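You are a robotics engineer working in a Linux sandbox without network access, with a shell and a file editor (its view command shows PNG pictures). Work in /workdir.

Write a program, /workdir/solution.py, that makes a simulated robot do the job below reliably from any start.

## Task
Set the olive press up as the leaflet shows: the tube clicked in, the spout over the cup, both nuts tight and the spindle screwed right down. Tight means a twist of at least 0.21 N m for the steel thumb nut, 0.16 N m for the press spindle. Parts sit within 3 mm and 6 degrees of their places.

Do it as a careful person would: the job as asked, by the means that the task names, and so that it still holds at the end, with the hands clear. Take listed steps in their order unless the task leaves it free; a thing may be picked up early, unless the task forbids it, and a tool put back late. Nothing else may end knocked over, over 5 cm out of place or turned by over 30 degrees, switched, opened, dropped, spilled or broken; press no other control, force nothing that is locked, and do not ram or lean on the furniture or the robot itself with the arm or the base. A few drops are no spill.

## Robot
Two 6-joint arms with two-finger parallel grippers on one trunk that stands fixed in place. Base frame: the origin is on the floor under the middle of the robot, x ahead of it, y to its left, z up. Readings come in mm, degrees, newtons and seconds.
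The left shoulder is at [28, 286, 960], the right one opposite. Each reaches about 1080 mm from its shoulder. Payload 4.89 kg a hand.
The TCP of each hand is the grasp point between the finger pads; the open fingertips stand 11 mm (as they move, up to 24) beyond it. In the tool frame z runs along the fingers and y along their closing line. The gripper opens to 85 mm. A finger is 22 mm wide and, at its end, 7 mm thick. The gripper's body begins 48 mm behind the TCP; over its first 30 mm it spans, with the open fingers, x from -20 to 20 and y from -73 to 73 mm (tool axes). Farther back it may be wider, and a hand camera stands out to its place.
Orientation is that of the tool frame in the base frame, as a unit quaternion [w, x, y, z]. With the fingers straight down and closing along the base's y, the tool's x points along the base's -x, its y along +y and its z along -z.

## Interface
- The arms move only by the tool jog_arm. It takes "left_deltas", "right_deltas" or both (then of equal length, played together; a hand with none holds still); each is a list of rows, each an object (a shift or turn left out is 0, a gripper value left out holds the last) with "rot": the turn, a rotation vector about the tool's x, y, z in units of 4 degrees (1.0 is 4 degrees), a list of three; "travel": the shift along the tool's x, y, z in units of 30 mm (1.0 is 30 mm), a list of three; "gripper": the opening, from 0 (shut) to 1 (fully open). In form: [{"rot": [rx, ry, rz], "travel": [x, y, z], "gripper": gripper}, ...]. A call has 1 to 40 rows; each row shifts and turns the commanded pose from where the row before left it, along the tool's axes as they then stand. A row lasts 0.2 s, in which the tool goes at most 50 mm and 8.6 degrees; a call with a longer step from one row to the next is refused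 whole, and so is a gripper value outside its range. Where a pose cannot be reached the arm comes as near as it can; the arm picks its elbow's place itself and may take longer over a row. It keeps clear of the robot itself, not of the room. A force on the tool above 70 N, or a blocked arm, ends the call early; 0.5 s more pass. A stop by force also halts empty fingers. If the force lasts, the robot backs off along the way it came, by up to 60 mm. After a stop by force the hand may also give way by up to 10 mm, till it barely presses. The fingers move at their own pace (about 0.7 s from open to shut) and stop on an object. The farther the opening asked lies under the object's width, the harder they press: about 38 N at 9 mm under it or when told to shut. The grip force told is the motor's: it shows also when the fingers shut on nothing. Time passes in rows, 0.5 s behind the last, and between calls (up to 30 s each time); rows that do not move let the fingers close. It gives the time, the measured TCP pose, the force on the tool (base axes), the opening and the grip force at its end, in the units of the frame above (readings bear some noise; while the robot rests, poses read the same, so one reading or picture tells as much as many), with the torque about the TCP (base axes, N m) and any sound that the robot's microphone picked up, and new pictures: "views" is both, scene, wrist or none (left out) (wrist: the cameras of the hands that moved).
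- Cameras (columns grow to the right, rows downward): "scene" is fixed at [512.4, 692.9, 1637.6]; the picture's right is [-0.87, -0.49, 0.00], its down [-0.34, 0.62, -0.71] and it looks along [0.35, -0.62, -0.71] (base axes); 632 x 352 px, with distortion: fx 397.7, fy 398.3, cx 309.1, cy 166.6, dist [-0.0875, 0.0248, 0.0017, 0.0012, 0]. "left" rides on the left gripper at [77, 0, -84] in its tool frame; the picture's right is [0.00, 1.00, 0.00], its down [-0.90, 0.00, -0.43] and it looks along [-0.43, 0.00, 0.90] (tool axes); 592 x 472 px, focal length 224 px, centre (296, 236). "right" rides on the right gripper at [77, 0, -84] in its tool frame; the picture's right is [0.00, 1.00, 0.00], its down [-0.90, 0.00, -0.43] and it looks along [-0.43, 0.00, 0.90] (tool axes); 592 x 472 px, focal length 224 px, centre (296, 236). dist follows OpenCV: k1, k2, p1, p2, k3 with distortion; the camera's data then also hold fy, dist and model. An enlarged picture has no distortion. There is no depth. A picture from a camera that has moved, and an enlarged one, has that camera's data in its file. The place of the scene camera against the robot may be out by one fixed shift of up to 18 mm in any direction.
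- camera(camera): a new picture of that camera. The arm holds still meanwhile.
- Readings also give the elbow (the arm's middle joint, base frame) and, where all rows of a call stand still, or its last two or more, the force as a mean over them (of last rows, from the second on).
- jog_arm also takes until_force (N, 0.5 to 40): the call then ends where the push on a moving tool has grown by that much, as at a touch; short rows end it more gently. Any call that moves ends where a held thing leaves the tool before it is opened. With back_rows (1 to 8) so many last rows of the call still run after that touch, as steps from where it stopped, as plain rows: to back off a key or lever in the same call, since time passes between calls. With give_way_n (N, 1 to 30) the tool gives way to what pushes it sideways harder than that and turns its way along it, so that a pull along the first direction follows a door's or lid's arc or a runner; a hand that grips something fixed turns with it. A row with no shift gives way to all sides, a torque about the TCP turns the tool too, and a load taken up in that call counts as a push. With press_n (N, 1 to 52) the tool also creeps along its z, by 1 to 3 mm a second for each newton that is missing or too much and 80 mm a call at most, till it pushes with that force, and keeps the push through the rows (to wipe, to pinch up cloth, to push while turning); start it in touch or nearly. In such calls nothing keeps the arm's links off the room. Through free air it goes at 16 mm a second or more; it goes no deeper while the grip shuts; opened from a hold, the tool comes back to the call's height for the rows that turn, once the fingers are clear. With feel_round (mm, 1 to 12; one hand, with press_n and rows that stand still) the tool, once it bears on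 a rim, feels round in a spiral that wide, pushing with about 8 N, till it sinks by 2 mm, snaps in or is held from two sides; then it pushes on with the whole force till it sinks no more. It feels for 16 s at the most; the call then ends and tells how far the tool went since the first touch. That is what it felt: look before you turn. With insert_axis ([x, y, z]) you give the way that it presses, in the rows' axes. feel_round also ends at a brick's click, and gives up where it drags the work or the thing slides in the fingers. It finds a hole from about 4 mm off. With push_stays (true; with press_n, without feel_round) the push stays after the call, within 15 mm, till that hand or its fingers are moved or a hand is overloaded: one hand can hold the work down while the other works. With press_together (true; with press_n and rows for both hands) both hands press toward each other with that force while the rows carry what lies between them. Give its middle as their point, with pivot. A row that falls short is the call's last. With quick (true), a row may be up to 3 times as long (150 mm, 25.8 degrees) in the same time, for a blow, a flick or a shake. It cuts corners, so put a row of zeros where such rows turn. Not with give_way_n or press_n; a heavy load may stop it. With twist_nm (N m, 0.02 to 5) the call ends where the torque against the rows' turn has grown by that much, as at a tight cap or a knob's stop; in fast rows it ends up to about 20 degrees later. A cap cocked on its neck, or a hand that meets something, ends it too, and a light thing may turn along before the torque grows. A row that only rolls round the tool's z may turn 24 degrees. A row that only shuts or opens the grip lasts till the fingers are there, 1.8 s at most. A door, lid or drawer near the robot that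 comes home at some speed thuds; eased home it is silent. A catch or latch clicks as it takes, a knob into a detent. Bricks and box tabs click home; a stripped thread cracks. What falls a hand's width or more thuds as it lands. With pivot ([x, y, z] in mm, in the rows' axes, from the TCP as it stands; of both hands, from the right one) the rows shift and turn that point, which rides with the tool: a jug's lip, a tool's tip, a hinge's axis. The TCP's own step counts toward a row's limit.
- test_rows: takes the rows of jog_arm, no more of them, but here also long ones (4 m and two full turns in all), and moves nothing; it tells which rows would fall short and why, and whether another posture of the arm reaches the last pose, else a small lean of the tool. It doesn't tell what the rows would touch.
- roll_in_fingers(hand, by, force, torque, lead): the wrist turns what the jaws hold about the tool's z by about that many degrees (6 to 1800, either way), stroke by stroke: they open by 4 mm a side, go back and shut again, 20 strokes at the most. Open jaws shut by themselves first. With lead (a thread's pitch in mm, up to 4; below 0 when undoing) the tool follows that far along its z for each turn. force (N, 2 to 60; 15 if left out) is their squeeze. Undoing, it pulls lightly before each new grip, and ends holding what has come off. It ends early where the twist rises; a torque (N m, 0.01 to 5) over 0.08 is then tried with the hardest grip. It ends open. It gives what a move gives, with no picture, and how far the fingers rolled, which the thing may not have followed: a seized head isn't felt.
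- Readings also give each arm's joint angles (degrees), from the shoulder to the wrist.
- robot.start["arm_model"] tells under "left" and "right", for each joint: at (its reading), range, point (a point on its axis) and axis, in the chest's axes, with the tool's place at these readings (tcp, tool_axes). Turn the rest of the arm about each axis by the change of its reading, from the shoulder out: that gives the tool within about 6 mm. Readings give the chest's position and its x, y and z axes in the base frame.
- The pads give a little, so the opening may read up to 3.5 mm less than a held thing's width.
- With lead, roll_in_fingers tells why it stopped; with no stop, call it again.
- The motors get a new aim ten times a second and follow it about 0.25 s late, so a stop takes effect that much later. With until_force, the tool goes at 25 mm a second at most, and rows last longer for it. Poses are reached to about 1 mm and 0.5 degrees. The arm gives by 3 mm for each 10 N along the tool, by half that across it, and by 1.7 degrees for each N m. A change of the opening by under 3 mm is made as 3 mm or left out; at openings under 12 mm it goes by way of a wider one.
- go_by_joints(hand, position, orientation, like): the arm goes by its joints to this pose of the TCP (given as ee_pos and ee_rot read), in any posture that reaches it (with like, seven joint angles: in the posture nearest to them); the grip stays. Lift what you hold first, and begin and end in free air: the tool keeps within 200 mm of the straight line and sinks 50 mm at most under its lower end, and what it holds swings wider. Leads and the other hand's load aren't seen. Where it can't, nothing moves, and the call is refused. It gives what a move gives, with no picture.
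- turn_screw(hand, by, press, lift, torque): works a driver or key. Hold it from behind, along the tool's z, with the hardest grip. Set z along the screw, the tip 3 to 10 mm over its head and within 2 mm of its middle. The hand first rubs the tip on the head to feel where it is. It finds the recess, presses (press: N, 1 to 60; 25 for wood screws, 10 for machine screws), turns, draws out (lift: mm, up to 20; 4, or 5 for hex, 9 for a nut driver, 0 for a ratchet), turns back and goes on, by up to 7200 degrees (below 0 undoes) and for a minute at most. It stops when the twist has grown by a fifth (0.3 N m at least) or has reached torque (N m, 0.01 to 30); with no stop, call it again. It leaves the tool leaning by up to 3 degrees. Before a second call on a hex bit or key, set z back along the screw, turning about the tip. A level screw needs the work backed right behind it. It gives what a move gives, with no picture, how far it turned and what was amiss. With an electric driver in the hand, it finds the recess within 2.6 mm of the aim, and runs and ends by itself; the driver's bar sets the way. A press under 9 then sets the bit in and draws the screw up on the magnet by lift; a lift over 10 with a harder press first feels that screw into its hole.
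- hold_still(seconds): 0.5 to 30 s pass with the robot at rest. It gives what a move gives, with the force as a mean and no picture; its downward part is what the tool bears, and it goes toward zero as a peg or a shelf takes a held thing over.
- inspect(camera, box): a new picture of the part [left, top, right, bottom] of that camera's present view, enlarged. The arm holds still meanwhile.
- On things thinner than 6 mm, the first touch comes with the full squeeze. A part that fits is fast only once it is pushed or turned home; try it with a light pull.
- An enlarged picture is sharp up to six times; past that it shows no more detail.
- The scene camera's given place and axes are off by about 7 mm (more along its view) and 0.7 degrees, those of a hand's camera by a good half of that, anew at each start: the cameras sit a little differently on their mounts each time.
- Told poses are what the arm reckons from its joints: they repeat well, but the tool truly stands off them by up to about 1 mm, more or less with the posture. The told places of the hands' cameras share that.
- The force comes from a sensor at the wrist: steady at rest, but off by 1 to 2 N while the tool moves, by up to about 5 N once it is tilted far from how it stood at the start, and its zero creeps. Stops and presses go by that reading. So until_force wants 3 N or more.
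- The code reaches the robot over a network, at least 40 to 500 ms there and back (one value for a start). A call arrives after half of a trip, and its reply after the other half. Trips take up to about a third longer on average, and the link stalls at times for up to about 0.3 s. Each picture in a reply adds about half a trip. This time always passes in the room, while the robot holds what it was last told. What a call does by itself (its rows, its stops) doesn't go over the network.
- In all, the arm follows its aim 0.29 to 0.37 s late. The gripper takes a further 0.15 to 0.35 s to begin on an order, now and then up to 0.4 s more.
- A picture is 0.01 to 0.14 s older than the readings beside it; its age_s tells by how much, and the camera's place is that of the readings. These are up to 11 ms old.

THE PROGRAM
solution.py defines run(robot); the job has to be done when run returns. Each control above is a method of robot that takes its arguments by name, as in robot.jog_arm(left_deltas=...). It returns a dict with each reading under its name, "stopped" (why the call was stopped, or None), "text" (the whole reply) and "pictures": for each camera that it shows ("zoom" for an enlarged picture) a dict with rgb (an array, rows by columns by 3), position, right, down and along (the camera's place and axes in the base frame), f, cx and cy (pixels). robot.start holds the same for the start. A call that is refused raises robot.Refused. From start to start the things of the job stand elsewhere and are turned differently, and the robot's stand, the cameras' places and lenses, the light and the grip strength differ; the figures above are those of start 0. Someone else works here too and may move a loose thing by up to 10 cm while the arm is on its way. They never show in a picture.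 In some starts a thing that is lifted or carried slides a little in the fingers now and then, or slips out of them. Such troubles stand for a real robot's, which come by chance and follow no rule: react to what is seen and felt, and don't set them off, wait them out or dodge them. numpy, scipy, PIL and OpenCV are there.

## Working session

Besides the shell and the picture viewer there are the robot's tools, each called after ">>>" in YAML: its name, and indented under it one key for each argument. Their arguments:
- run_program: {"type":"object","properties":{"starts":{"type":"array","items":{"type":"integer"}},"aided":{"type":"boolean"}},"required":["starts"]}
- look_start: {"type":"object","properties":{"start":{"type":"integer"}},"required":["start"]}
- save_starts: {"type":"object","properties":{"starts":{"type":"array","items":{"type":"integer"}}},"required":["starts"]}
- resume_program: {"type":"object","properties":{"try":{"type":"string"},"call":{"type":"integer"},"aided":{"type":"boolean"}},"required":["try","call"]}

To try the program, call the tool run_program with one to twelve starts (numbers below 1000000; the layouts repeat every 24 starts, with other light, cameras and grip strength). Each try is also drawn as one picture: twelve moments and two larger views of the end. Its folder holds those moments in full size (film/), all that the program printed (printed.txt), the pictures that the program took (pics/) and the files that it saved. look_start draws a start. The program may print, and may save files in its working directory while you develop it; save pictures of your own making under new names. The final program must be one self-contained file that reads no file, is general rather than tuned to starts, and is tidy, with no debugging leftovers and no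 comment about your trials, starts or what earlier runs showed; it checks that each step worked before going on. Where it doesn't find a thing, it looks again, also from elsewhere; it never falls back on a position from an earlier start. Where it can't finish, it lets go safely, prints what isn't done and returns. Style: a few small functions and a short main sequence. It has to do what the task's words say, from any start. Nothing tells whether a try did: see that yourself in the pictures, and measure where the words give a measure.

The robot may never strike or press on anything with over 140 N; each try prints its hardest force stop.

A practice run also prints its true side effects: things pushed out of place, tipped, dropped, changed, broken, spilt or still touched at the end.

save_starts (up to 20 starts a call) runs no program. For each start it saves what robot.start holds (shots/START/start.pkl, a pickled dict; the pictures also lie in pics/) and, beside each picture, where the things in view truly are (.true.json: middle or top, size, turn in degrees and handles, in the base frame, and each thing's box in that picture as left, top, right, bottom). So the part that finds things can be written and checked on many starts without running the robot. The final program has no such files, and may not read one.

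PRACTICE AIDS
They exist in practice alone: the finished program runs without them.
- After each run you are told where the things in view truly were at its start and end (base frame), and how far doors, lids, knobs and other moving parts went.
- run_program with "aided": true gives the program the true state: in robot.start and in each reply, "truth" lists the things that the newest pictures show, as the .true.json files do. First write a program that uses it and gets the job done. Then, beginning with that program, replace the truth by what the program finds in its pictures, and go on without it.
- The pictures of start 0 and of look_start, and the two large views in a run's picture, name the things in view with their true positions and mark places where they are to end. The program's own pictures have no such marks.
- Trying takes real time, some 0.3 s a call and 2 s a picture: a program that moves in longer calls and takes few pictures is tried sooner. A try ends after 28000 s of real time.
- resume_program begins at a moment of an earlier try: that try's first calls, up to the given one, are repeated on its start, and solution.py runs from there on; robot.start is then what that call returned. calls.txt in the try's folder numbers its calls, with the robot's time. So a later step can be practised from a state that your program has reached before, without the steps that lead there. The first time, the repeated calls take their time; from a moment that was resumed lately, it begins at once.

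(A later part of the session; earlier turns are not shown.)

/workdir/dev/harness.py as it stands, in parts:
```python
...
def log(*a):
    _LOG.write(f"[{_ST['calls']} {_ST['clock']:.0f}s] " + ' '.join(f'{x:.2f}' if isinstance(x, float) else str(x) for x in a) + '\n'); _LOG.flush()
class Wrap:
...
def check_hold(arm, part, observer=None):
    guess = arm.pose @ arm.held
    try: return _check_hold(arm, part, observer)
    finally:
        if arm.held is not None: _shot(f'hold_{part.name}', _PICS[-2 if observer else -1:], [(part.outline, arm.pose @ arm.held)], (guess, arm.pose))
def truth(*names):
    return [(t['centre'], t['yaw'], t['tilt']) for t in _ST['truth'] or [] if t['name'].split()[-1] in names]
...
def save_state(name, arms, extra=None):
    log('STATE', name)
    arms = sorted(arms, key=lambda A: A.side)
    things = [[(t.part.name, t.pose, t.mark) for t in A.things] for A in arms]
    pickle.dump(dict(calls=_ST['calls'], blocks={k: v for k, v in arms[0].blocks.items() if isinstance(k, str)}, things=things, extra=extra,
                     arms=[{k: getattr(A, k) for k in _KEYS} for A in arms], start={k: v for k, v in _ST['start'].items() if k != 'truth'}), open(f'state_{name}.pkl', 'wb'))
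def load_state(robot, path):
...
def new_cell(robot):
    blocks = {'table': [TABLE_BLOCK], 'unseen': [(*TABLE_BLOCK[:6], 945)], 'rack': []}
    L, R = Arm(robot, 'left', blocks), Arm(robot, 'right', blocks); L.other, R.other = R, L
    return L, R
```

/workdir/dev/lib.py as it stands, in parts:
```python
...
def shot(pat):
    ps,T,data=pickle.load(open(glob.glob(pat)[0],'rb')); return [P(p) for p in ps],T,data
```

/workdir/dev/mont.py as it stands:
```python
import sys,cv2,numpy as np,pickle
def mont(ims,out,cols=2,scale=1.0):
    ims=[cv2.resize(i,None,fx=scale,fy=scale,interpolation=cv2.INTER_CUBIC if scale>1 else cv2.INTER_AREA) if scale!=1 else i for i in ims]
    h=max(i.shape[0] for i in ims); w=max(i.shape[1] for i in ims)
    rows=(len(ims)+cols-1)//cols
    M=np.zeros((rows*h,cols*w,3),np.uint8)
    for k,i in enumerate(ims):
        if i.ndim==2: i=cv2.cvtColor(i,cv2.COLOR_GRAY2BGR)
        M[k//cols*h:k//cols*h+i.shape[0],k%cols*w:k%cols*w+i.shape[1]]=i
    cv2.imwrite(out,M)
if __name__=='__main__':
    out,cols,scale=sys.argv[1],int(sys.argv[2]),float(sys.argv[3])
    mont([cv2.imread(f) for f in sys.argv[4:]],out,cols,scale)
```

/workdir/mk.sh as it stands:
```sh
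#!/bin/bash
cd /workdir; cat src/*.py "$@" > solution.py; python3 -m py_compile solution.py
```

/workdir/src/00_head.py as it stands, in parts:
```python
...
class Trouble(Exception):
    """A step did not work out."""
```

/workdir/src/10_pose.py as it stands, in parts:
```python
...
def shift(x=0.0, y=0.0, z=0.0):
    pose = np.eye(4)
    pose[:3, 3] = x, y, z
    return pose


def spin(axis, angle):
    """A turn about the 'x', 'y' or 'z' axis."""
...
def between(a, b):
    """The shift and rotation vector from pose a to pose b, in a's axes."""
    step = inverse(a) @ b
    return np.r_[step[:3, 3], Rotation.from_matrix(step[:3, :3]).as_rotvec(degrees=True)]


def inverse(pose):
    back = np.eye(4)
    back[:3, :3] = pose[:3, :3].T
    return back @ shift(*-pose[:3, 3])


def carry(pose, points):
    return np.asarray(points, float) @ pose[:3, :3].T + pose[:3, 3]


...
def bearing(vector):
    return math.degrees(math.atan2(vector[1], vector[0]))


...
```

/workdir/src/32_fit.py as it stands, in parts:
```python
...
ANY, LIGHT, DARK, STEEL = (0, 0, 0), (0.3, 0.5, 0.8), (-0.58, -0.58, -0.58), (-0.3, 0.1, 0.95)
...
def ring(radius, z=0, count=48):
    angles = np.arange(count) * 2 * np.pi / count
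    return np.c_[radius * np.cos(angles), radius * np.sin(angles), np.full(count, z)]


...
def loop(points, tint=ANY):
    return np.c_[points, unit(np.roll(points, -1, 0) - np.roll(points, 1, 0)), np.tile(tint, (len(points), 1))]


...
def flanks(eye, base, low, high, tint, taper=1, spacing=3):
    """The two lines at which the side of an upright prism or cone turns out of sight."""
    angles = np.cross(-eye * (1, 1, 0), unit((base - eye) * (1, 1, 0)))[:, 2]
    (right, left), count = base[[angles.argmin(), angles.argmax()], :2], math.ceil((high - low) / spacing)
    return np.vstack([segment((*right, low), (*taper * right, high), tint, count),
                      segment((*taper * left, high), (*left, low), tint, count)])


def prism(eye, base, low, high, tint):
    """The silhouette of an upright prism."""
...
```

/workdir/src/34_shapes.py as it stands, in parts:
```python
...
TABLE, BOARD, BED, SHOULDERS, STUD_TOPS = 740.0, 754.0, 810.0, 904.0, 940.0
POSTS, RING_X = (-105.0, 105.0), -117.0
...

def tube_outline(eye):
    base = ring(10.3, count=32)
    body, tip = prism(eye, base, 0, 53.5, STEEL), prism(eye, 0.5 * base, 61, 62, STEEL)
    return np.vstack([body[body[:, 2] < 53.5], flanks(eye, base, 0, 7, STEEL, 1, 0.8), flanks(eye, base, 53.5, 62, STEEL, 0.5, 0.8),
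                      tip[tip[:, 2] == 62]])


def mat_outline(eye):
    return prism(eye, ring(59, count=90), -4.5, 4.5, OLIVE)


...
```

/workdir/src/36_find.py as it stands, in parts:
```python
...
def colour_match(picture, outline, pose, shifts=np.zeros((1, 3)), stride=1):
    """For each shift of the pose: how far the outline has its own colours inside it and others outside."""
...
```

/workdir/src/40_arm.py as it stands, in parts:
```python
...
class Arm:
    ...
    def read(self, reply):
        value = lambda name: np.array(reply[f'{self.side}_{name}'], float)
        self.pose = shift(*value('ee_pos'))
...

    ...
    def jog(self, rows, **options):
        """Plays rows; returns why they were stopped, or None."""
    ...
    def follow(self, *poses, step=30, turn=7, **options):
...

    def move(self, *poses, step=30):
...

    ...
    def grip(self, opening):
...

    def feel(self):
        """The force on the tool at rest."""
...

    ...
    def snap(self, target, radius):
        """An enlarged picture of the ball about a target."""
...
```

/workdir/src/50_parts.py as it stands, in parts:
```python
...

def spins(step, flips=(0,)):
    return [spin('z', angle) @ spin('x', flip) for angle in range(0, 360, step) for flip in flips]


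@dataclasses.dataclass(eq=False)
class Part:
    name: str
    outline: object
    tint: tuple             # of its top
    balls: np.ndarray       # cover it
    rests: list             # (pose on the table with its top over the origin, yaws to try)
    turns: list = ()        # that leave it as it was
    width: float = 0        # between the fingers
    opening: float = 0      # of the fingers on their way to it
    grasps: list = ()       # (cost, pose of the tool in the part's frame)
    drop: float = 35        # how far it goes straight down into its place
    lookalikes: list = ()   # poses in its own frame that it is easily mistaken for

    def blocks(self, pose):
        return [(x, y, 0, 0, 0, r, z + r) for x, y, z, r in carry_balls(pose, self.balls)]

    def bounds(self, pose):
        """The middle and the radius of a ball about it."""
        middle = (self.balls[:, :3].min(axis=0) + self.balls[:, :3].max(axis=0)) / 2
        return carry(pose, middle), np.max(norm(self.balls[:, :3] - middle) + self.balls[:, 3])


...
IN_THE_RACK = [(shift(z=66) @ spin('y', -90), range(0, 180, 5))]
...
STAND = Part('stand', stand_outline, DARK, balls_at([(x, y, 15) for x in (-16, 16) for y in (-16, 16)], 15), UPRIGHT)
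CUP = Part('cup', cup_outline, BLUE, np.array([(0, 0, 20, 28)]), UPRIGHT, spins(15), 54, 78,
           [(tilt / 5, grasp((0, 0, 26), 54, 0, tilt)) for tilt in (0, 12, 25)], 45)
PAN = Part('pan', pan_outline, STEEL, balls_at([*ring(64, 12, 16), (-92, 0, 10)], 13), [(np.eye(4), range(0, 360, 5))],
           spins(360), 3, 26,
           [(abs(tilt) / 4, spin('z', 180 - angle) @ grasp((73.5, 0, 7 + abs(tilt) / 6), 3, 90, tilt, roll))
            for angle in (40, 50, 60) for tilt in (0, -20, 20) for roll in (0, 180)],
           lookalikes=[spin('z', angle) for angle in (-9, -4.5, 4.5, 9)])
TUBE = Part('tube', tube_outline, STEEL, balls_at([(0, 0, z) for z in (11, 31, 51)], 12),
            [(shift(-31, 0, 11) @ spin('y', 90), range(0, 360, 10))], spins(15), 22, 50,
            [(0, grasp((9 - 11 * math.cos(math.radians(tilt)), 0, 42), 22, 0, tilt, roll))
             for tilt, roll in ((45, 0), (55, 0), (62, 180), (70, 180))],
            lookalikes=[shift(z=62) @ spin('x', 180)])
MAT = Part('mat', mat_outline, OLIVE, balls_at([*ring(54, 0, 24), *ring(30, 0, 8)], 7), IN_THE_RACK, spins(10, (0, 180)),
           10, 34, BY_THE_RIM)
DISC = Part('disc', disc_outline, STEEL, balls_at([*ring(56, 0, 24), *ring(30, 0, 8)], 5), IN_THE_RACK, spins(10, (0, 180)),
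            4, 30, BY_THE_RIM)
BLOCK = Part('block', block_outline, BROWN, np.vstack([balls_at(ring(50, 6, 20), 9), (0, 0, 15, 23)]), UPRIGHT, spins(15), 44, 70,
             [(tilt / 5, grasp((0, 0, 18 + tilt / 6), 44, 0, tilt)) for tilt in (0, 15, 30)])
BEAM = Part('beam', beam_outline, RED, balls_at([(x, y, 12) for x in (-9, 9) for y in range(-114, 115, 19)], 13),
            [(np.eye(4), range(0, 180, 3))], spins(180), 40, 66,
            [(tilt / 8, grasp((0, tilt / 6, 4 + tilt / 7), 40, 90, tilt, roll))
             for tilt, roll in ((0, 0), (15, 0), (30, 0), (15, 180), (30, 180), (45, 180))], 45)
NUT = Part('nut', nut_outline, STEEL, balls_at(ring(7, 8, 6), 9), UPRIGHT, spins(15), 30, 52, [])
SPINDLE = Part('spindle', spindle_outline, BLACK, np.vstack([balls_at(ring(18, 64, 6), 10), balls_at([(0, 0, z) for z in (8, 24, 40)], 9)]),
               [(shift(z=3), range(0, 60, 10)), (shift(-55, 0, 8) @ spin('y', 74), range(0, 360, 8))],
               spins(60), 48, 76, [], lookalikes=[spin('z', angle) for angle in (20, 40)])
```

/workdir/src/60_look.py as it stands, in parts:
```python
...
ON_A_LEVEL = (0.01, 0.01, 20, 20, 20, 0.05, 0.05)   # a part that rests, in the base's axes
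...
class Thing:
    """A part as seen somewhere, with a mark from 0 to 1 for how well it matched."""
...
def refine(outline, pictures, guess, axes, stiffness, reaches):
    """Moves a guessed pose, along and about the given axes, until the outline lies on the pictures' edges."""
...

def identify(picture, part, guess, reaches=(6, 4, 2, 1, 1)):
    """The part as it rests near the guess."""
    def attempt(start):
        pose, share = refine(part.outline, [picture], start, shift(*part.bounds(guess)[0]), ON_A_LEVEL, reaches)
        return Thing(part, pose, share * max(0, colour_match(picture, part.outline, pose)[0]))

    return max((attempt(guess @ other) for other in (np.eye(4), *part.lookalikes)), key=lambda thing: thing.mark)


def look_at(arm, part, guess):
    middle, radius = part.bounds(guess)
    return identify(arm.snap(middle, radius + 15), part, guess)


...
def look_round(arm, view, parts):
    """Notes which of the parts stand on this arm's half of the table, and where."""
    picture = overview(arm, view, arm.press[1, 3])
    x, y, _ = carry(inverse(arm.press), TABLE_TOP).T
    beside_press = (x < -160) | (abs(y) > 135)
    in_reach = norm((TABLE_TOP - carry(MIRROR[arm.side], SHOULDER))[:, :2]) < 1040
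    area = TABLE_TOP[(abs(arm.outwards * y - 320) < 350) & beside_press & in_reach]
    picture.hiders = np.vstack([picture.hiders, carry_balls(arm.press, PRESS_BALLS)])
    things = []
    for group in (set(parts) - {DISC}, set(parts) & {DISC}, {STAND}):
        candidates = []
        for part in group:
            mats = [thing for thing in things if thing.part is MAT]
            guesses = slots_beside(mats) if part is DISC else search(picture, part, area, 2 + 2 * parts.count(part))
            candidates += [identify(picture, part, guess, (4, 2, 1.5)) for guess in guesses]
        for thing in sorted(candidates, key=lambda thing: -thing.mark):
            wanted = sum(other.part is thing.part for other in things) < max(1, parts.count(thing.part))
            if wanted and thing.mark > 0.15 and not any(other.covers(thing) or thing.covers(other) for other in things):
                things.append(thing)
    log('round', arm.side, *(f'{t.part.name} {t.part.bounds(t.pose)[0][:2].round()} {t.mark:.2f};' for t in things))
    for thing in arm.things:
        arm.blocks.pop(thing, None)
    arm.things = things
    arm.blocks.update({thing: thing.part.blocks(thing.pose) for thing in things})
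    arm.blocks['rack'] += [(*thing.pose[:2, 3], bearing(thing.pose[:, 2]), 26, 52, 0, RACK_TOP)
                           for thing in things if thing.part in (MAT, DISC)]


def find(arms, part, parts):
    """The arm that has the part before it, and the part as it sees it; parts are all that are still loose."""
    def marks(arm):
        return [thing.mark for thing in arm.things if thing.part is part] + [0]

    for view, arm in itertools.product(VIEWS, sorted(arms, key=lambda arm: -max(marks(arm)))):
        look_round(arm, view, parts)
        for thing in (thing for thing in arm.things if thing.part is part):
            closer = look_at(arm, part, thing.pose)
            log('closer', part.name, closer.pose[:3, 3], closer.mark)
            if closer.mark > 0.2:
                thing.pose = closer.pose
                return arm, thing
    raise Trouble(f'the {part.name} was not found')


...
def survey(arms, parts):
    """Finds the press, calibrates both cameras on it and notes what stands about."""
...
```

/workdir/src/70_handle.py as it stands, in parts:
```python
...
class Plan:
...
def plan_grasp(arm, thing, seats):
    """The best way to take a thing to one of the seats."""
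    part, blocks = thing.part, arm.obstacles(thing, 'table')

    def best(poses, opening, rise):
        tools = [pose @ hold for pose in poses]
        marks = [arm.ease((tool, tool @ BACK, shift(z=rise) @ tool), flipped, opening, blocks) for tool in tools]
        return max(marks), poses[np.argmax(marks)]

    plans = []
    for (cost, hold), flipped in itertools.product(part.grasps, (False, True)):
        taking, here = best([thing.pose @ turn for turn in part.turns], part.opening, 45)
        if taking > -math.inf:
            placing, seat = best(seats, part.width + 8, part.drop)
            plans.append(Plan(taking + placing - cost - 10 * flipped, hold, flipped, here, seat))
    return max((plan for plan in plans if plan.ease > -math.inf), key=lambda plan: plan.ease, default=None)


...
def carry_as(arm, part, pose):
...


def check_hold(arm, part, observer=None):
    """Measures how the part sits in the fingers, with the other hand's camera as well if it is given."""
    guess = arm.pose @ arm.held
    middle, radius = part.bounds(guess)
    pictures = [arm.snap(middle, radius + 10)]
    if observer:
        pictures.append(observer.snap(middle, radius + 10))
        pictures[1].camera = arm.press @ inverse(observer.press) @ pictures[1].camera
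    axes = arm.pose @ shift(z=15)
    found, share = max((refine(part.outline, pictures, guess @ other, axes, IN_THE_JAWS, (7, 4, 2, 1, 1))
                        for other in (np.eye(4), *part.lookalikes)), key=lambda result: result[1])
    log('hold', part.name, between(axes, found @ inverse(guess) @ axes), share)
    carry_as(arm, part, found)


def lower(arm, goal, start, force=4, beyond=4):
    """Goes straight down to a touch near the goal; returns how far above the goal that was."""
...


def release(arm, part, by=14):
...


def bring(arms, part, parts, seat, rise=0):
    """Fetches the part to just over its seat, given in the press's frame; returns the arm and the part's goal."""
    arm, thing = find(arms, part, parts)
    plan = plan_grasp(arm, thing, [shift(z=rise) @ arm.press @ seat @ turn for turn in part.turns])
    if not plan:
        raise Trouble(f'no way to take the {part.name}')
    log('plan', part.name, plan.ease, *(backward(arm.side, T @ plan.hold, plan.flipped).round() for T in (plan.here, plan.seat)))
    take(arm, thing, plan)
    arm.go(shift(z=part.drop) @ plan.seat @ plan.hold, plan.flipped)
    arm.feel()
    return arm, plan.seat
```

```bash
cd /workdir && python3 - <<'E'
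s=open('src/34_shapes.py').read()
a=s.index("def tube_outline"); b=s.index("def mat_outline")
s=s[:a]+'''def tube_outline(eye):
    base = ring(10.3, count=32)
    body, tip = prism(eye, base, 0, 53.5, STEEL), prism(eye, 0.5 * base, 61, 62, STEEL)
    facing = [angle for angle in range(0, 360, 30) if math.cos(math.radians(angle - bearing(eye))) > 0.7]
    dots = [loop(carry(spin('z', angle) @ shift(11, 0, z) @ spin('y', 90), ring(1.2, count=4)), DARK)
            for angle in facing for z in (24, 34, 44)]
    return np.vstack([body[body[:, 2] < 53.5], tip[tip[:, 2] == 62], flanks(eye, base, 53.5, 62, STEEL, 0.5, 0.8), *dots])


'''+s[b:]
open('src/34_shapes.py','w').write(s)
s=open('src/50_parts.py').read()
s=s.replace("lookalikes=[shift(z=62) @ spin('x', 180)])","lookalikes=[spin('z', 15), *(shift(z=62) @ spin('x', 180) @ spin('z', angle) for angle in (0, 15))])")
open('src/50_parts.py','w').write(s)
E
cat > /tmp/a.py <<'E'
exec(open('/workdir/dev/lib.py').read())
for n in (96,105,109,114,118):
    ps,T,g=shot(f'runs/013_start0/f{n:04d}_look_tube.pkl'); p=ps[0]
    out=[]
    for o in (np.eye(4),*TUBE.lookalikes):
        pose,sh=refine(tube_outline,[p],g@o,shift(*TUBE.bounds(g)[0]),ON_A_LEVEL,(6,4,2,1,1))
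        out.append(f'{sh:.2f}*{colour_match(p,tube_outline,pose)[0]:.2f} {TUBE.bounds(pose)[0][:2]}')
    print(n,out)
E
python3 /tmp/a.py
```

```text
96 ['0.84*0.73 [691.64 247.41]', '0.85*0.73 [691.62 247.42]', '0.45*0.47 [690.8  246.74]', '0.44*0.49 [690.82 246.76]']
105 ['0.87*0.75 [651.81 315.61]', '0.90*0.75 [651.85 315.6 ]', '0.53*0.61 [651.32 315.39]', '0.50*0.50 [651.3  315.39]']
109 ['0.79*0.72 [651.68 314.98]', '0.79*0.73 [651.67 314.99]', '0.72*0.65 [650.63 311.11]', '0.71*0.64 [650.59 311.14]']
114 ['0.86*0.73 [651.94 315.47]', '0.87*0.73 [651.97 315.46]', '0.44*0.53 [652.62 314.98]', '0.38*0.52 [652.54 315.  ]']
118 ['0.93*0.74 [651.67 314.86]', '0.93*0.75 [651.62 314.68]', '0.60*0.64 [650.61 311.19]', '0.61*0.64 [650.56 311.16]']
```

```bash
cd /workdir && python3 - <<'E'
s=open('src/50_parts.py').read()
s=s.replace("lookalikes=[spin('z', 15), *(shift(z=62) @ spin('x', 180) @ spin('z', angle) for angle in (0, 15))])","lookalikes=[shift(z=62) @ spin('x', 180)])")
s=s.replace('''def spins(step, flips=(0,)):
    return [spin('z', angle) @ spin('x', flip) for angle in range(0, 360, step) for flip in flips]


''','')
s=s.replace("    turns: list = ()        # that leave it as it was\n","    symmetry: float = 0     # the least turn about its axis that leaves it as it was; 0 if it is round\n")
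s=s.replace('''    def blocks(self, pose):''','''    def turned(self, pose):
        """Poses that are all as good as this one."""
        return [pose @ spin('z', angle) @ spin('x', flip) for angle in range(0, 360, self.symmetry or 10)
                for flip in ((0, 180) if self.rests is IN_THE_RACK else (0,))]

    def aligned(self, pose, model):
        """The pose, turned about its axis as near to the model as makes no difference."""
        angle = bearing((inverse(pose) @ model)[:, 0])
        return pose @ spin('z', self.symmetry * round(angle / self.symmetry) if self.symmetry else angle)

    def blocks(self, pose):''')
s=s.replace("spins(15)","0").replace("spins(360)","360").replace("spins(10, (0, 180))","0").replace("spins(180)","180").replace("spins(60)","60")
open('src/50_parts.py','w').write(s)
s=open('src/60_look.py').read()
s=s.replace('''        return Thing(part, pose, share * max(0, colour_match(picture, part.outline, pose)[0]))
''','''        return Thing(part, part.aligned(pose, start), share * max(0, colour_match(picture, part.outline, pose)[0]))
''')
s=s.replace("def identify(picture, part, guess, reaches=(6, 4, 2, 1, 1)):","def identify(picture, part, guess, lookalikes, reaches=(6, 4, 2, 1, 1)):")
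s=s.replace("(np.eye(4), *part.lookalikes)), key=lambda thing","(np.eye(4), *lookalikes)), key=lambda thing")
s=s.replace("def look_at(arm, part, guess):","def look_at(arm, part, guess, lookalikes=()):").replace("identify(arm.snap(middle, radius + 15), part, guess)","identify(arm.snap(middle, radius + 15), part, guess, lookalikes)")
s=s.replace("identify(picture, part, guess, (4, 2, 1.5))","identify(picture, part, guess, (), (4, 2, 1.5))")
s=s.replace("closer = look_at(arm, part, thing.pose)","closer = look_at(arm, part, thing.pose, part.lookalikes)")
s=s.replace("beside_press = (x < -160) | (abs(y) > 135)","beside_press = (x < -160) | (abs(y) > 135) & ((x < 140) | (abs(y) > 250))")
open('src/60_look.py','w').write(s)
s=open('src/70_handle.py').read()
s=s.replace("best([thing.pose @ turn for turn in part.turns], part.opening, 45)","best(part.turned(thing.pose), part.opening, 45)")
s=s.replace("[shift(z=rise) @ arm.press @ seat @ turn for turn in part.turns]","part.turned(shift(z=rise) @ arm.press @ seat)")
s=s.replace("    carry_as(arm, part, found)","    carry_as(arm, part, part.aligned(found, guess))")
open('src/70_handle.py','w').write(s)
E
grep -n "Part(" -A3 src/50_parts.py | sed -n 1,45p
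cat > dev/t6.py <<'E'
def back_off(arms):
    for A in arms:
        if A.held is not None or A.pose[2, 3] < 900:
            A.load, A.held = [], None
            A.grip(60); A.move(shift(z=60) @ A.pose)
def get(arms, part, parts, seat, rise=0):
    for _ in range(4):
        try: return bring(arms, part, parts, seat, rise)
        except Trouble as e: log('TROUBLE', e); back_off(arms)
    raise Trouble('gave up')
def done(arms, A, part, parts, goal, name=None):
    A.blocks[name or part.name] = part.blocks(goal); parts.remove(part)
    save_state(name or part.name, arms, [p.name for p in parts])
def run(robot):
    robot = Wrap(robot)
    L, R = new_cell(robot); arms = (R, L)
    parts = [CUP, PAN, TUBE, MAT, MAT, DISC, MAT, MAT, BLOCK, BEAM, NUT, NUT, SPINDLE]
    survey(arms, parts)
    save_state('cal', arms)
    for part, seat in ((CUP, shift(RING_X, 0, BOARD)), (PAN, shift(0, 0, BED)), (TUBE, shift(0, 0, BED + 3))):
        A, goal = get(arms, part, parts, seat)
        check_hold(A, part, A.other if part is TUBE else None)
        save_state('over_' + part.name, arms, goal)
        tool = goal @ inverse(A.held)
        if part is TUBE:
            lower(A, tool, 22)
            A.jog([{}] * 10, press_n=45, feel_round=3, insert_axis=list(-A.pose[2, :3]))
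            log('push', A.pose[:3, 3] - tool[:3, 3], A.force, A.moment)
            check_hold(A, part, A.other)
        else:
            lower(A, tool, 12)
        release(A, part)
        t = look_at(A, part, goal); log('placed', between(goal, t.pose), t.mark, truth(part.name))
        done(arms, A, part, parts, goal)
E
./mk.sh dev/harness.py dev/t6.py
```

```text
50:BED_PLATE = Part('press', bed_outline, RED, np.array([(0, 0, BED - 80, 80)]), [(shift(z=-TABLE), range(-20, 21, 4))])
51:STAND = Part('stand', stand_outline, DARK, balls_at([(x, y, 15) for x in (-16, 16) for y in (-16, 16)], 15), UPRIGHT)
52:CUP = Part('cup', cup_outline, BLUE, np.array([(0, 0, 20, 28)]), UPRIGHT, 0, 54, 78,
53-           [(tilt / 5, grasp((0, 0, 26), 54, 0, tilt)) for tilt in (0, 12, 25)], 45)
54:PAN = Part('pan', pan_outline, STEEL, balls_at([*ring(64, 12, 16), (-92, 0, 10)], 13), [(np.eye(4), range(0, 360, 5))],
55-           360, 3, 26,
56-           [(abs(tilt) / 4, spin('z', 180 - angle) @ grasp((73.5, 0, 7 + abs(tilt) / 6), 3, 90, tilt, roll))
57-            for angle in (40, 50, 60) for tilt in (0, -20, 20) for roll in (0, 180)],
--
59:TUBE = Part('tube', tube_outline, STEEL, balls_at([(0, 0, z) for z in (11, 31, 51)], 12),
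60-            [(shift(-31, 0, 11) @ spin('y', 90), range(0, 360, 10))], 0, 22, 50,
61-            [(0, grasp((9 - 11 * math.cos(math.radians(tilt)), 0, 42), 22, 0, tilt, roll))
62-             for tilt, roll in ((45, 0), (55, 0), (62, 180), (70, 180))],
--
64:MAT = Part('mat', mat_outline, OLIVE, balls_at([*ring(54, 0, 24), *ring(30, 0, 8)], 7), IN_THE_RACK, 0,
65-           10, 34, BY_THE_RIM)
66:DISC = Part('disc', disc_outline, STEEL, balls_at([*ring(56, 0, 24), *ring(30, 0, 8)], 5), IN_THE_RACK, 0,
67-            4, 30, BY_THE_RIM)
68:BLOCK = Part('block', block_outline, BROWN, np.vstack([balls_at(ring(50, 6, 20), 9), (0, 0, 15, 23)]), UPRIGHT, 0, 44, 70,
69-             [(tilt / 5, grasp((0, 0, 18 + tilt / 6), 44, 0, tilt)) for tilt in (0, 15, 30)])
70:BEAM = Part('beam', beam_outline, RED, balls_at([(x, y, 12) for x in (-9, 9) for y in range(-114, 115, 19)], 13),
71-            [(np.eye(4), range(0, 180, 3))], 180, 40, 66,
72-            [(tilt / 8, grasp((0, tilt / 6, 4 + tilt / 7), 40, 90, tilt, roll))
73-             for tilt, roll in ((0, 0), (15, 0), (30, 0), (15, 180), (30, 180), (45, 180))], 45)
74:NUT = Part('nut', nut_outline, STEEL, balls_at(ring(7, 8, 6), 9), UPRIGHT, 0, 30, 52, [])
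75:SPINDLE = Part('spindle', spindle_outline, BLACK, np.vstack([balls_at(ring(18, 64, 6), 10), balls_at([(0, 0, z) for z in (8, 24, 40)], 9)]),
76-               [(shift(z=3), range(0, 60, 10)), (shift(-55, 0, 8) @ spin('y', 74), range(0, 360, 8))],
77-               60, 48, 76, [], lookalikes=[spin('z', angle) for angle in (20, 40)])
78-
```

>>> run_program:
  starts: [0,1,5]
  aided: true

```text
start 0: the program ran to its end; ended at 292 s after 123 calls; force stops 0; side effects: none; picture: runs/014_start0/film.png
truly, at the start (base frame, mm): blue tasting cup middle [898.0, 396.0, 763.0], turned -112.0 degrees; spouted oil pan middle [830.0, 234.0, 752.0], turned -97.0 degrees; woven press mat middle [927.0, -250.0, 806.0], turned -16.0 degrees; woven press mat middle [913.0, -300.0, 806.0], turned -16.0 degrees; steel press disc middle [871.0, -450.0, 806.0], turned -16.0 degrees; woven press mat middle [899.0, -350.0, 806.0], turned -16.0 degrees; woven press mat middle [885.0, -400.0, 806.0], turned -16.0 degrees; wooden pressure block middle [708.0, -277.0, 758.0], turned -121.0 degrees; red cross beam middle [1030.0, 297.0, 752.0], turned 66.0 degrees; centre tube middle [692.0, 248.0, 751.0], turned 73.0 degrees; steel thumb nut middle [656.0, -437.0, 748.0], turned -103.0 degrees; steel thumb nut middle [723.0, -400.0, 748.0], turned -131.0 degrees; press spindle middle [727.0, -472.0, 781.0], turned -97.0 degrees
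truly, at the end (base frame, mm): blue tasting cup middle [754.0, -50.0, 777.0], turned -122.0 degrees; spouted oil pan middle [855.0, -54.0, 822.0], turned -83.0 degrees; woven press mat middle [927.0, -250.0, 806.0], turned -16.0 degrees; woven press mat middle [913.0, -300.0, 806.0], turned -16.0 degrees; steel press disc middle [871.0, -450.0, 806.0], turned -16.0 degrees; woven press mat middle [899.0, -350.0, 806.0], turned -16.0 degrees; woven press mat middle [885.0, -400.0, 806.0], turned -16.0 degrees; wooden pressure block middle [708.0, -277.0, 758.0], turned -121.0 degrees; red cross beam middle [1030.0, 297.0, 752.0], turned 66.0 degrees; centre tube middle [869.0, -52.0, 846.0], turned 145.0 degrees; steel thumb nut middle [656.0, -437.0, 748.0], turned -103.0 degrees; steel thumb nut middle [723.0, -400.0, 748.0], turned -131.0 degrees; press spindle middle [727.0, -472.0, 781.0], turned -97.0 degrees; leaflet middle [1163.0, -114.0, 873.0], turned -93.0 degrees; mat rack middle [899.0, -350.0, 761.0], turned -106.0 degrees; spindle block middle [727.0, -472.0, 755.0], turned -97.0 degrees

start 1: the program ran to its end; ended at 368 s after 151 calls; force stops 0; side effects: none; picture: runs/014_start1/film.png
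truly, at the start (base frame, mm): blue tasting cup middle [796.0, 456.0, 763.0], turned 71.0 degrees; spouted oil pan middle [726.0, 211.0, 752.0], turned -81.0 degrees; woven press mat middle [933.0, -246.0, 806.0], turned -5.0 degrees; woven press mat middle [928.0, -297.0, 806.0], turned -5.0 degrees; steel press disc middle [914.0, -453.0, 806.0], turned -5.0 degrees; woven press mat middle [923.0, -349.0, 806.0], turned -5.0 degrees; woven press mat middle [919.0, -401.0, 806.0], turned -5.0 degrees; wooden pressure block middle [713.0, -242.0, 758.0], turned -143.0 degrees; red cross beam middle [977.0, 360.0, 752.0], turned -155.0 degrees; centre tube middle [696.0, 414.0, 751.0], turned 80.0 degrees; steel thumb nut middle [679.0, -410.0, 748.0], turned 164.0 degrees; steel thumb nut middle [755.0, -359.0, 748.0], turned -71.0 degrees; press spindle middle [774.0, -566.0, 757.0], turned -114.0 degrees
truly, at the end (base frame, mm): blue tasting cup middle [753.0, -50.0, 777.0], turned 66.0 degrees; spouted oil pan middle [858.0, -52.0, 822.0], turned -84.0 degrees; woven press mat middle [933.0, -246.0, 806.0], turned -5.0 degrees; woven press mat middle [928.0, -297.0, 806.0], turned -5.0 degrees; steel press disc middle [914.0, -453.0, 806.0], turned -5.0 degrees; woven press mat middle [923.0, -349.0, 806.0], turned -5.0 degrees; woven press mat middle [919.0, -401.0, 806.0], turned -5.0 degrees; wooden pressure block middle [713.0, -242.0, 758.0], turned -143.0 degrees; red cross beam middle [977.0, 360.0, 752.0], turned -155.0 degrees; centre tube middle [872.0, -51.0, 846.0], turned -154.0 degrees; steel thumb nut middle [679.0, -410.0, 748.0], turned 164.0 degrees; steel thumb nut middle [755.0, -359.0, 748.0], turned -71.0 degrees; press spindle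 middle [774.0, -566.0, 757.0], turned -114.0 degrees; mat rack middle [923.0, -349.0, 761.0], turned -95.0 degrees; leaflet middle [1168.0, -128.0, 873.0], turned -94.0 degrees; spindle block middle [750.0, -462.0, 755.0], turned -90.0 degrees

start 5: the program ran to its end; ended at 335 s after 143 calls; force stops 0; side effects: none; picture: runs/014_start5/film.png
truly, at the start (base frame, mm): blue tasting cup middle [823.0, 451.0, 763.0], turned -91.0 degrees; spouted oil pan middle [758.0, 275.0, 752.0], turned 84.0 degrees; woven press mat middle [933.0, -233.0, 806.0], turned 0.0 degrees; woven press mat middle [933.0, -285.0, 806.0], turned 0.0 degrees; steel press disc middle [932.0, -441.0, 806.0], turned 0.0 degrees; woven press mat middle [933.0, -337.0, 806.0], turned 0.0 degrees; woven press mat middle [932.0, -389.0, 806.0], turned 0.0 degrees; wooden pressure block middle [780.0, -222.0, 758.0], turned -84.0 degrees; red cross beam middle [923.0, 354.0, 752.0], turned 85.0 degrees; centre tube middle [738.0, 464.0, 751.0], turned -15.0 degrees; steel thumb nut middle [654.0, -344.0, 748.0], turned 178.0 degrees; steel thumb nut middle [790.0, -323.0, 748.0], turned 89.0 degrees; press spindle middle [806.0, -532.0, 757.0], turned -121.0 degrees
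truly, at the end (base frame, mm): blue tasting cup middle [751.0, 0.0, 777.0], turned -105.0 degrees; spouted oil pan middle [854.0, -1.0, 822.0], turned -86.0 degrees; woven press mat middle [933.0, -233.0, 806.0], turned 0.0 degrees; woven press mat middle [933.0, -285.0, 806.0], turned 0.0 degrees; steel press disc middle [932.0, -441.0, 806.0], turned 0.0 degrees; woven press mat middle [933.0, -337.0, 806.0], turned 0.0 degrees; woven press mat middle [932.0, -389.0, 806.0], turned 0.0 degrees; wooden pressure block middle [780.0, -222.0, 758.0], turned -84.0 degrees; red cross beam middle [923.0, 354.0, 752.0], turned 85.0 degrees; centre tube middle [868.0, 0.0, 846.0], turned 145.0 degrees; steel thumb nut middle [654.0, -344.0, 748.0], turned 178.0 degrees; steel thumb nut middle [790.0, -323.0, 748.0], turned 89.0 degrees; press spindle middle [806.0, -532.0, 757.0], turned -121.0 degrees; leaflet middle [1175.0, 6.0, 873.0], turned -82.0 degrees; spindle block middle [750.0, -412.0, 755.0], turned -90.0 degrees; mat rack middle [933.0, -337.0, 761.0], turned -90.0 degrees
```

```bash
cd /workdir && for s in 0 1 5; do echo == $s; grep -v -e round -e STATE -e closer runs/014_start$s/log.txt | cut -c1-200 | sed -n '4,$p'; done; python3 dev/mont.py /tmp/o.jpg 2 0.7 runs/014_start{0,1,5}/f*hold_tube.jpg
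```

```text
== 0
[40 117s] plan cup 110.42 [ -8.  59.  53. 112.  90.   2.] [ 25.  58.  53. 111.  90.  25.]
[44 134s] seen cup [ 0.37 -0.08 -0.   -0.    0.   -0.  ] 0.833039
[51 145s] grip cup 53.60 36.90 [0.8 0.2 0.7] [-0.02  0.07  0.01]
[53 148s] lifted 53.60 [ 0.   0.  -0.9] [0.   0.01 0.01]
[56 153s] hold cup [ 0.1  -0.19  0.26 -0.01  0.74  0.  ] 0.81
[62 163s] lower [ 0.2  -0.   -0.16] [0.5 0.2 1. ] [-0.03  0.05  0.01] True
[65 167s] placed [ 0.59 -0.01 -0.    0.    0.    0.  ] 0.7868181 [([754.0, -50.0, 777.0], -122.0, 0)]
[70 173s] plan pan 90.56 [  0.  48.  78. 126.  90.  43.] [ 20.  61.  42. 102.  90.  70.]
[74 189s] seen pan [ 0.55  0.18  0.   -0.   -0.    0.12] 0.8261608
[80 200s] grip pan 4.10 35.00 [0.8 0.7 0.6] [ 0.04 -0.01  0.11]
[82 202s] lifted 4.10 [ 0.7 -0.3 -3.1] [0.24 0.27 0.  ]
[85 208s] hold pan [-4.42  0.52  2.53 -0.6  -1.4   5.84] 0.90
[88 214s] lower [-0.29 -0.25  0.77] [ 1.5 -1.2 -1.4] [0.22 0.24 0.02] True
[91 217s] placed [-0.62 -0.3  -0.   -0.    0.    0.45] 0.6417276 [([855.0, -51.0, 822.0], -90.0, 0)]
[96 224s] plan tube 107.77 [-11.  49.  80.  97.  56.  55.] [ 22.  56.  70. 170.  92.   2.]
[100 238s] seen tube [ 0.08  0.45  0.34  0.32 -0.06 -0.  ] 0.5143081
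[105 247s] grip tube 21.60 37.90 [-0.2 -1.1  0.8] [-0.11 -0.04  0.08]
[107 250s] lifted 21.60 [-0.6 -1.1 -3.4] [-0.11  0.07  0.  ]
[111 258s] hold tube [ 0.75  0.38 -1.19  5.02  0.05  4.7 ] 0.57
[117 270s] lower [-0.04  0.5   3.01] [ 1.1 -2.3  1.7] [0.24 0.12 0.17] True
[118 287s]    TEXT the left tool went since the first touch: [-2.1, -1.8, -0.8]
[118 287s] push [-2.44 -1.1   1.81] [ 6.3 -1.6  8.8] [ 0.12 -0.13  0.12]
[120 287s] hold tube [-0.67  0.73 -0.54  7.07  1.11  6.88] 0.54
[123 292s] placed [12.23 -1.95 -0.    0.    0.    0.  ] 0.16127601 [([869.0, -52.0, 846.0], 145.0, 0)]
== 1
[41 123s] plan cup 110.17 [-13.  46.  79. 125.  90.  -3.] [ 25.  58.  53. 111.  90.  25.]
[45 138s] seen cup [ 0.27 -0.1  -0.   -0.    0.   -0.  ] 0.8364288
[52 150s] grip cup 53.60 42.90 [0.2 0.2 0.7] [ 0.01  0.03 -0.02]
[54 153s] lifted 53.60 [ 0.3  1.3 -1. ] [-0.19  0.03 -0.02]
[57 158s] hold cup [ 0.3  -0.79 -0.44 -0.1   0.73  0.06] 0.80
[63 168s] lower [-0.45 -0.03 -0.06] [-0.4 -0.2  1.3] [-0.03 -0.06  0.  ] True
[66 172s] placed [-1.06  0.32  0.    0.   -0.   -0.  ] 0.66706586 [([753.0, -50.0, 777.0], 66.0, 0)]
[71 178s] plan pan 89.68 [  3.  37.  99. 137.  90.  62.] [ 20.  61.  41. 102.  90.  70.]
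[75 193s] seen pan [ 0.02  0.11 -0.01  0.    0.01  0.15] 0.8597607
[80 202s] grip pan 4.00 41.70 [0.4 1.1 0.7] [-0.01 -0.02  0.09]
[82 204s] lifted 4.00 [ 0.6 -0.6 -3.8] [ 0.23  0.28 -0.03]
[85 211s] hold pan [-0.56 -0.35  0.78 -0.37 -0.26  1.88] 0.88
[88 216s] lower [ 0.77  0.21 -0.98] [ 0.3  0.3 -2.3] [ 0.09  0.16 -0.01] True
[91 220s] placed [ 0.33  0.56  0.   -0.   -0.    0.08] 0.8591971 [([856.0, -50.0, 822.0], -90.0, 0)]
[96 226s] plan tube 108.37 [-25.  50.  79.  92.  59.  49.] [ 22.  56.  69. 170.  92.   2.]
[100 241s] seen tube [ 0.26  1.47 -0.06  1.19 -0.21 -0.  ] 0.6132711
[106 251s] grip tube 21.60 45.20 [0.  1.8 1.9] [-0.24 -0.02  0.09]
[108 254s] lifted 21.60 [-0.4  1.7 -0.9] [-0.21 -0.01  0.07]
[109 258s]    TEXT heard: thud
[109 258s]    TEXT stopped in row 15 (left hand): the held thing left the tool; the commanded pose is now the measured one
[109 258s] TROUBLE the left arm did not get through (stopped in row 15 (left hand): the held thing left the tool; the commanded pose is now the measured one)
[121 295s] plan tube 108.29 [-13.  57.  64.  85.  59.  50.] [ 22.  56.  69. 170.  92.   2.]
[125 308s] seen tube [ 0.39  2.2  -0.46  1.04 -0.18 -0.  ] 0.6641965
[133 323s] grip tube 21.60 44.30 [0.6 1.6 2.3] [-0.3  -0.01  0.17]
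[135 326s] lifted 21.60 [ 0.5  1.2 -1. ] [-0.18  0.07 -0.01]
[139 335s] hold tube [-0.73  0.26 -0.8   4.52  0.14  4.17] 0.71
[145 346s] lower [0.47 0.18 2.45] [1.3 0.4 0.5] [-0.03  0.06 -0.06] True
[146 363s]    TEXT the left tool went since the first touch: [1.2, -0.9, -0.4]
[146 363s] push [ 1.57 -0.82  1.95] [1.7 5.3 7.8] [ 0.21 -0.1   0.09]
[148 363s] hold tube [ -0.35  -1.83  -0.17 -13.07   0.27 -13.11] 0.56
[151 368s] placed [13.3  -0.08 -0.    0.    0.    0.  ] 0.03504855 [([872.0, -51.0, 846.0], -154.0, 0)]
== 5
[41 119s] plan cup 110.56 [-12.  49.  74. 123.  90.  -2.] [ 22.  54.  61. 115.  90.  22.]
[45 135s] seen cup [ 0.52 -0.24 -0.   -0.    0.   -0.  ] 0.887835
[51 145s] grip cup 52.60 31.90 [0.  0.3 1.1] [0.02 0.01 0.01]
[53 148s] lifted 52.60 [ 0.1  0.1 -1.2] [-0.01  0.03 -0.02]
[56 153s] hold cup [-1.15 -0.3   0.22  0.01 -0.52  0.01] 0.83
[59 159s] lower [ 0.94  0.17 -0.53] [-0.2 -0.1  1.2] [ 0.1  -0.08  0.01] True
[62 162s] placed [-0.63 -0.7  -0.    0.    0.    0.  ] 0.9081741 [([751.0, 0.0, 777.0], -105.0, 0)]
[67 169s] plan pan 89.65 [  6.  48.  79. 126.  90.  30.] [  16.   58.   47.  105.   90. -134.]
[71 185s] seen pan [-0.72 -1.08  0.01 -0.01 -0.    0.33] 0.7318575
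[75 191s] TROUBLE the fingers met something over the pan
[82 199s] plan pan 79.31 [  4.  52.  69. 107.  75.  47.] [  23.   55.   57.  118.  109. -108.]
[86 214s] seen pan [-0.89 -0.74  0.01 -0.   -0.   -0.65] 0.5311993
[94 227s] grip pan 3.60 32.40 [ 0.1 -0.7 -0.5] [ 0.03 -0.03 -0.03]
[96 230s] lifted 4.00 [-0.8 -0.1 -4.3] [-0.2  -0.24 -0.01]
[100 244s] hold pan [ 0.48 -0.49  1.97 -0.92  5.83  2.97] 0.53
[105 252s] lower [1.29 0.5  4.36] [ 2.3  0.1 -3.2] [ 0.27 -0.04  0.15] True
[108 255s] placed [-1.07 -0.57 -0.    0.    0.   -2.92] 0.707724 [([854.0, 1.0, 822.0], -93.0, 0)]
[113 266s] plan tube 107.36 [ -7.  60.  53.  83. 110. -13.] [ 19.  55.  79. 190.  89.  -1.]
[117 279s] seen tube [ 0.14  0.78  0.59  0.48 -0.08 -0.  ] 0.73863256
[125 293s] grip tube 21.20 35.90 [-1.  -1.4 -1.2] [ 0.21 -0.04 -0.14]
[127 295s] lifted 21.20 [-1.4 -1.3 -2.5] [ 0.24 -0.05 -0.16]
[131 303s] hold tube [-0.71 -1.25 -0.04 -8.61  0.08 -5.78] 0.66
[137 312s] lower [-0.2  -0.1  12.83] [ 0.5 -0.6  0.3] [0.03 0.18 0.1 ] True
[138 330s]    TEXT the left tool went since the first touch: [-2.5, -1.0, -0.7]
[138 330s] push [-2.7  -0.9   1.33] [ 4.7 -1.4  7.5] [-0.07  0.    0.04]
[140 330s] hold tube [ 0.1  -0.55 -1.11 -9.32 -2.25 -6.58] 0.57
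[143 335s] placed [17.07 -0.1   0.    0.   -0.   -0.  ] 0.05612438 [([868.0, 0.0, 846.0], 145.0, 0)]
```

View /tmp/o.jpg

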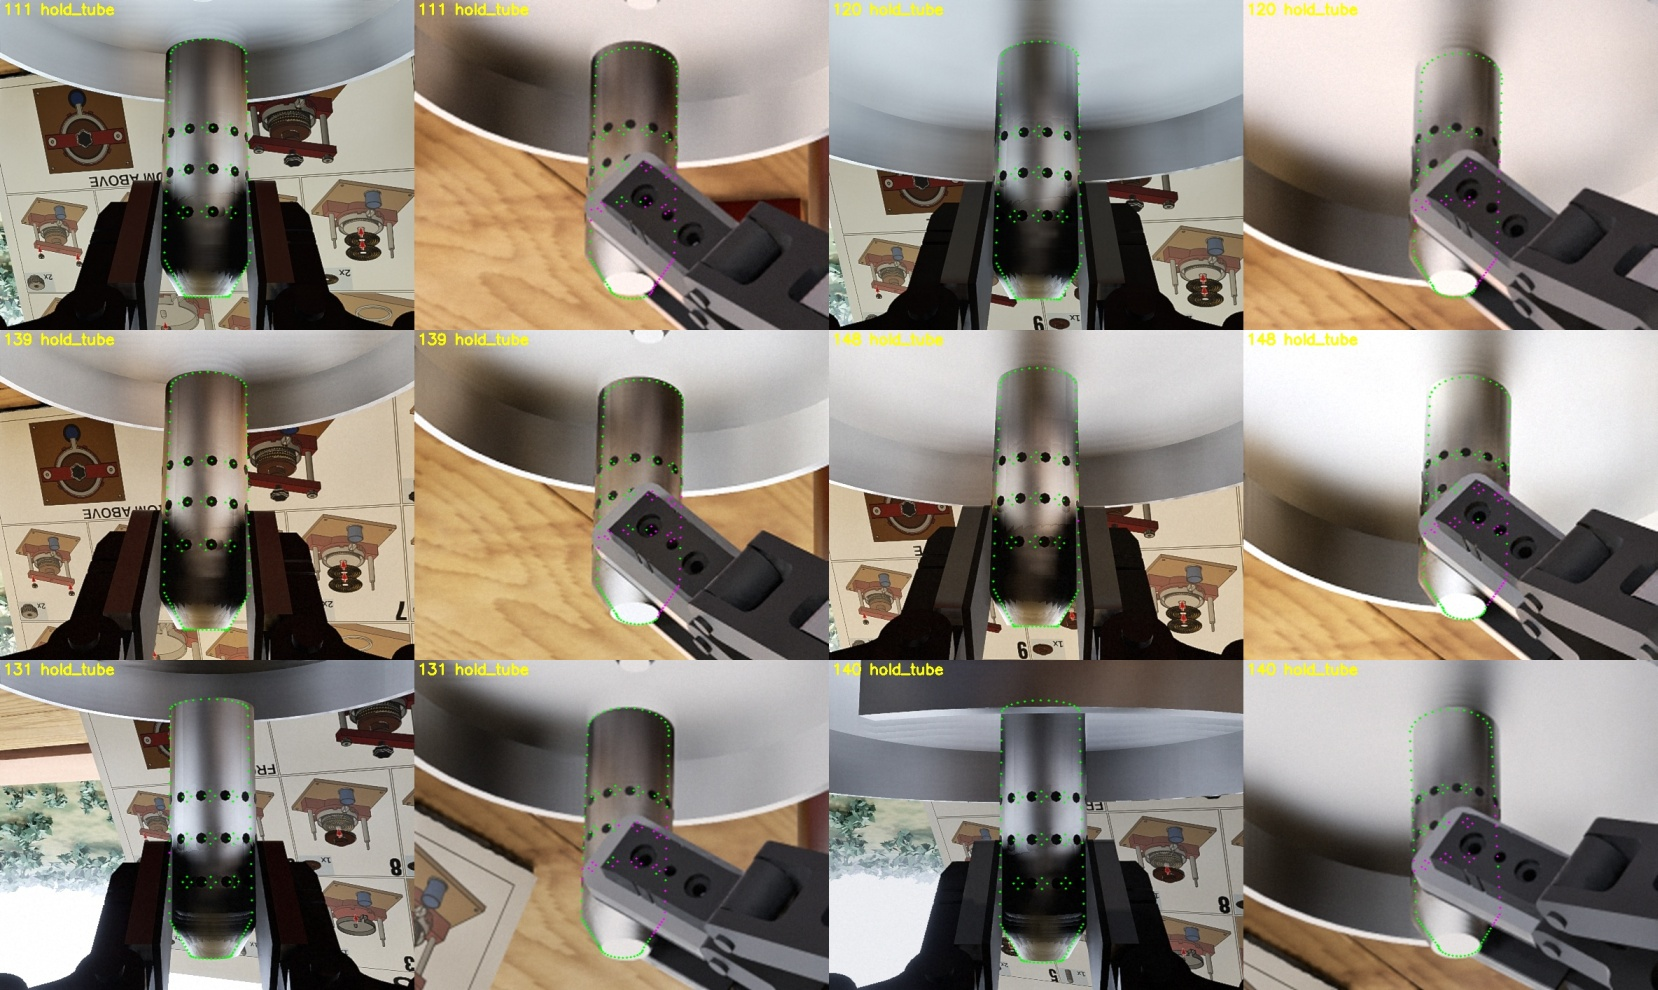

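```bash
cd /workdir && sed -n '70,77p;133,138p' runs/014_start5/calls.txt | cut -c1-330; python3 dev/mont.py /tmp/o.jpg 2 1 runs/014_start5/f0071*.jpg runs/014_start5/f0086*.jpg runs/014_start5/f0100*.jpg runs/014_start5/f0108*.jpg
```

```text
70 184.7 s jog_arm
71 184.9 s inspect
72 185.9 s jog_arm
73 187.4 s jog_arm
74 190.0 s jog_arm
75 191.2 s jog_arm
76 192.5 s jog_arm
77 193.8 s jog_arm
133 306.0 s jog_arm
134 307.5 s jog_arm
135 309.0 s jog_arm
136 310.5 s jog_arm
137 312.5 s jog_arm
138 330.4 s jog_arm
```

View /tmp/o.jpg

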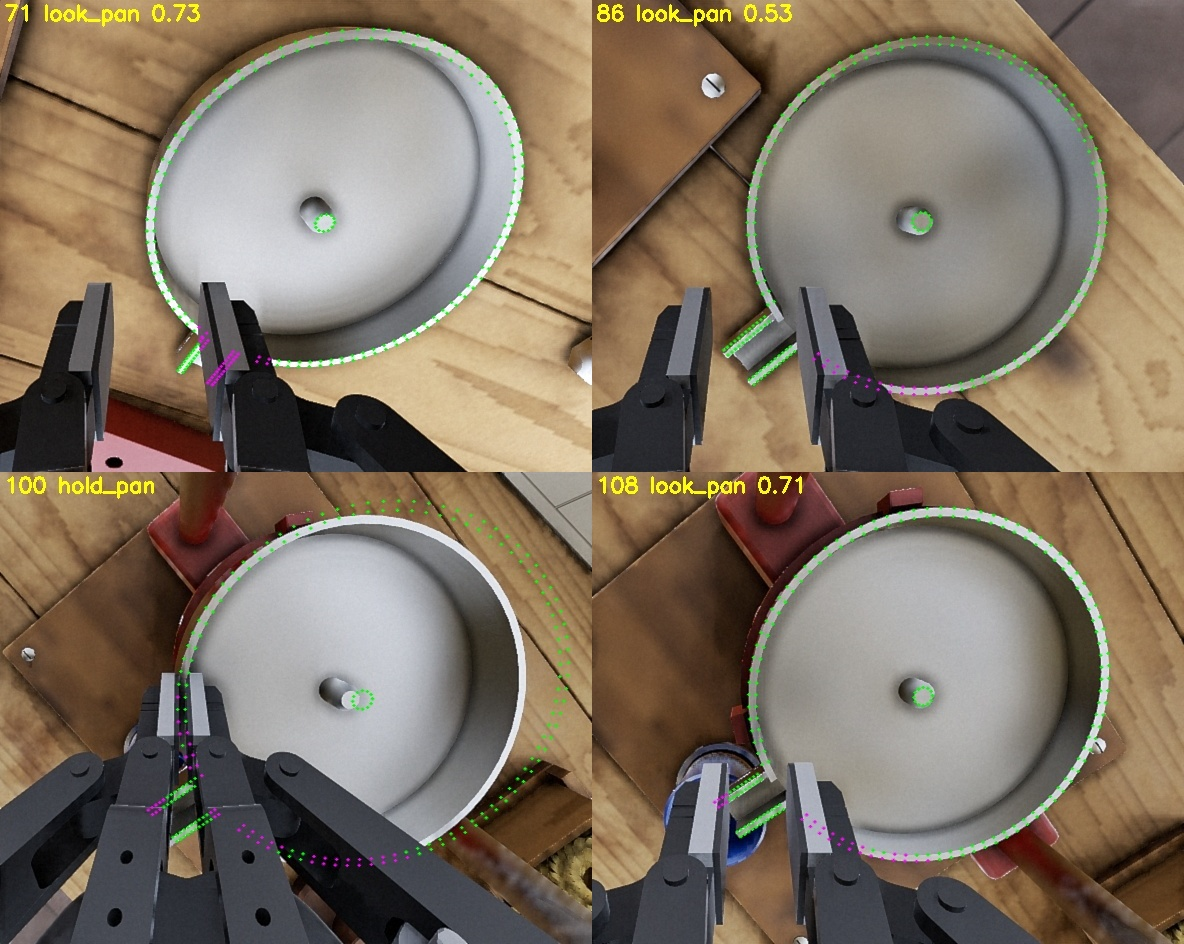

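```bash
cd /workdir && cat > dev/t7.py <<'E'
def run(robot):
    robot = Wrap(robot)
    L, R, _ = load_state(robot, '/workdir/runs/014_start5/state_cup.pkl')
    A = L; A.read(robot._r.start); A.aim = A.pose
    log(A.pose[:3, 3], A.force)
    tool = A.pose @ shift(z=55)
    for k in range(3):
        r = A.follow(tool, step=5, until_force=6); log(r, between(A.pose, tool), A.force, A.moment, A.feel())
        A.move(tool @ shift(z=-55))
    for z in range(-12, 3, 2):
        A.move(tool @ shift(z=z)); log(z, A.pose[:3, 3], A.feel())
    A.move(tool @ shift(z=-55))
E
./mk.sh dev/harness.py dev/t7.py
```

```text
(no output)
```

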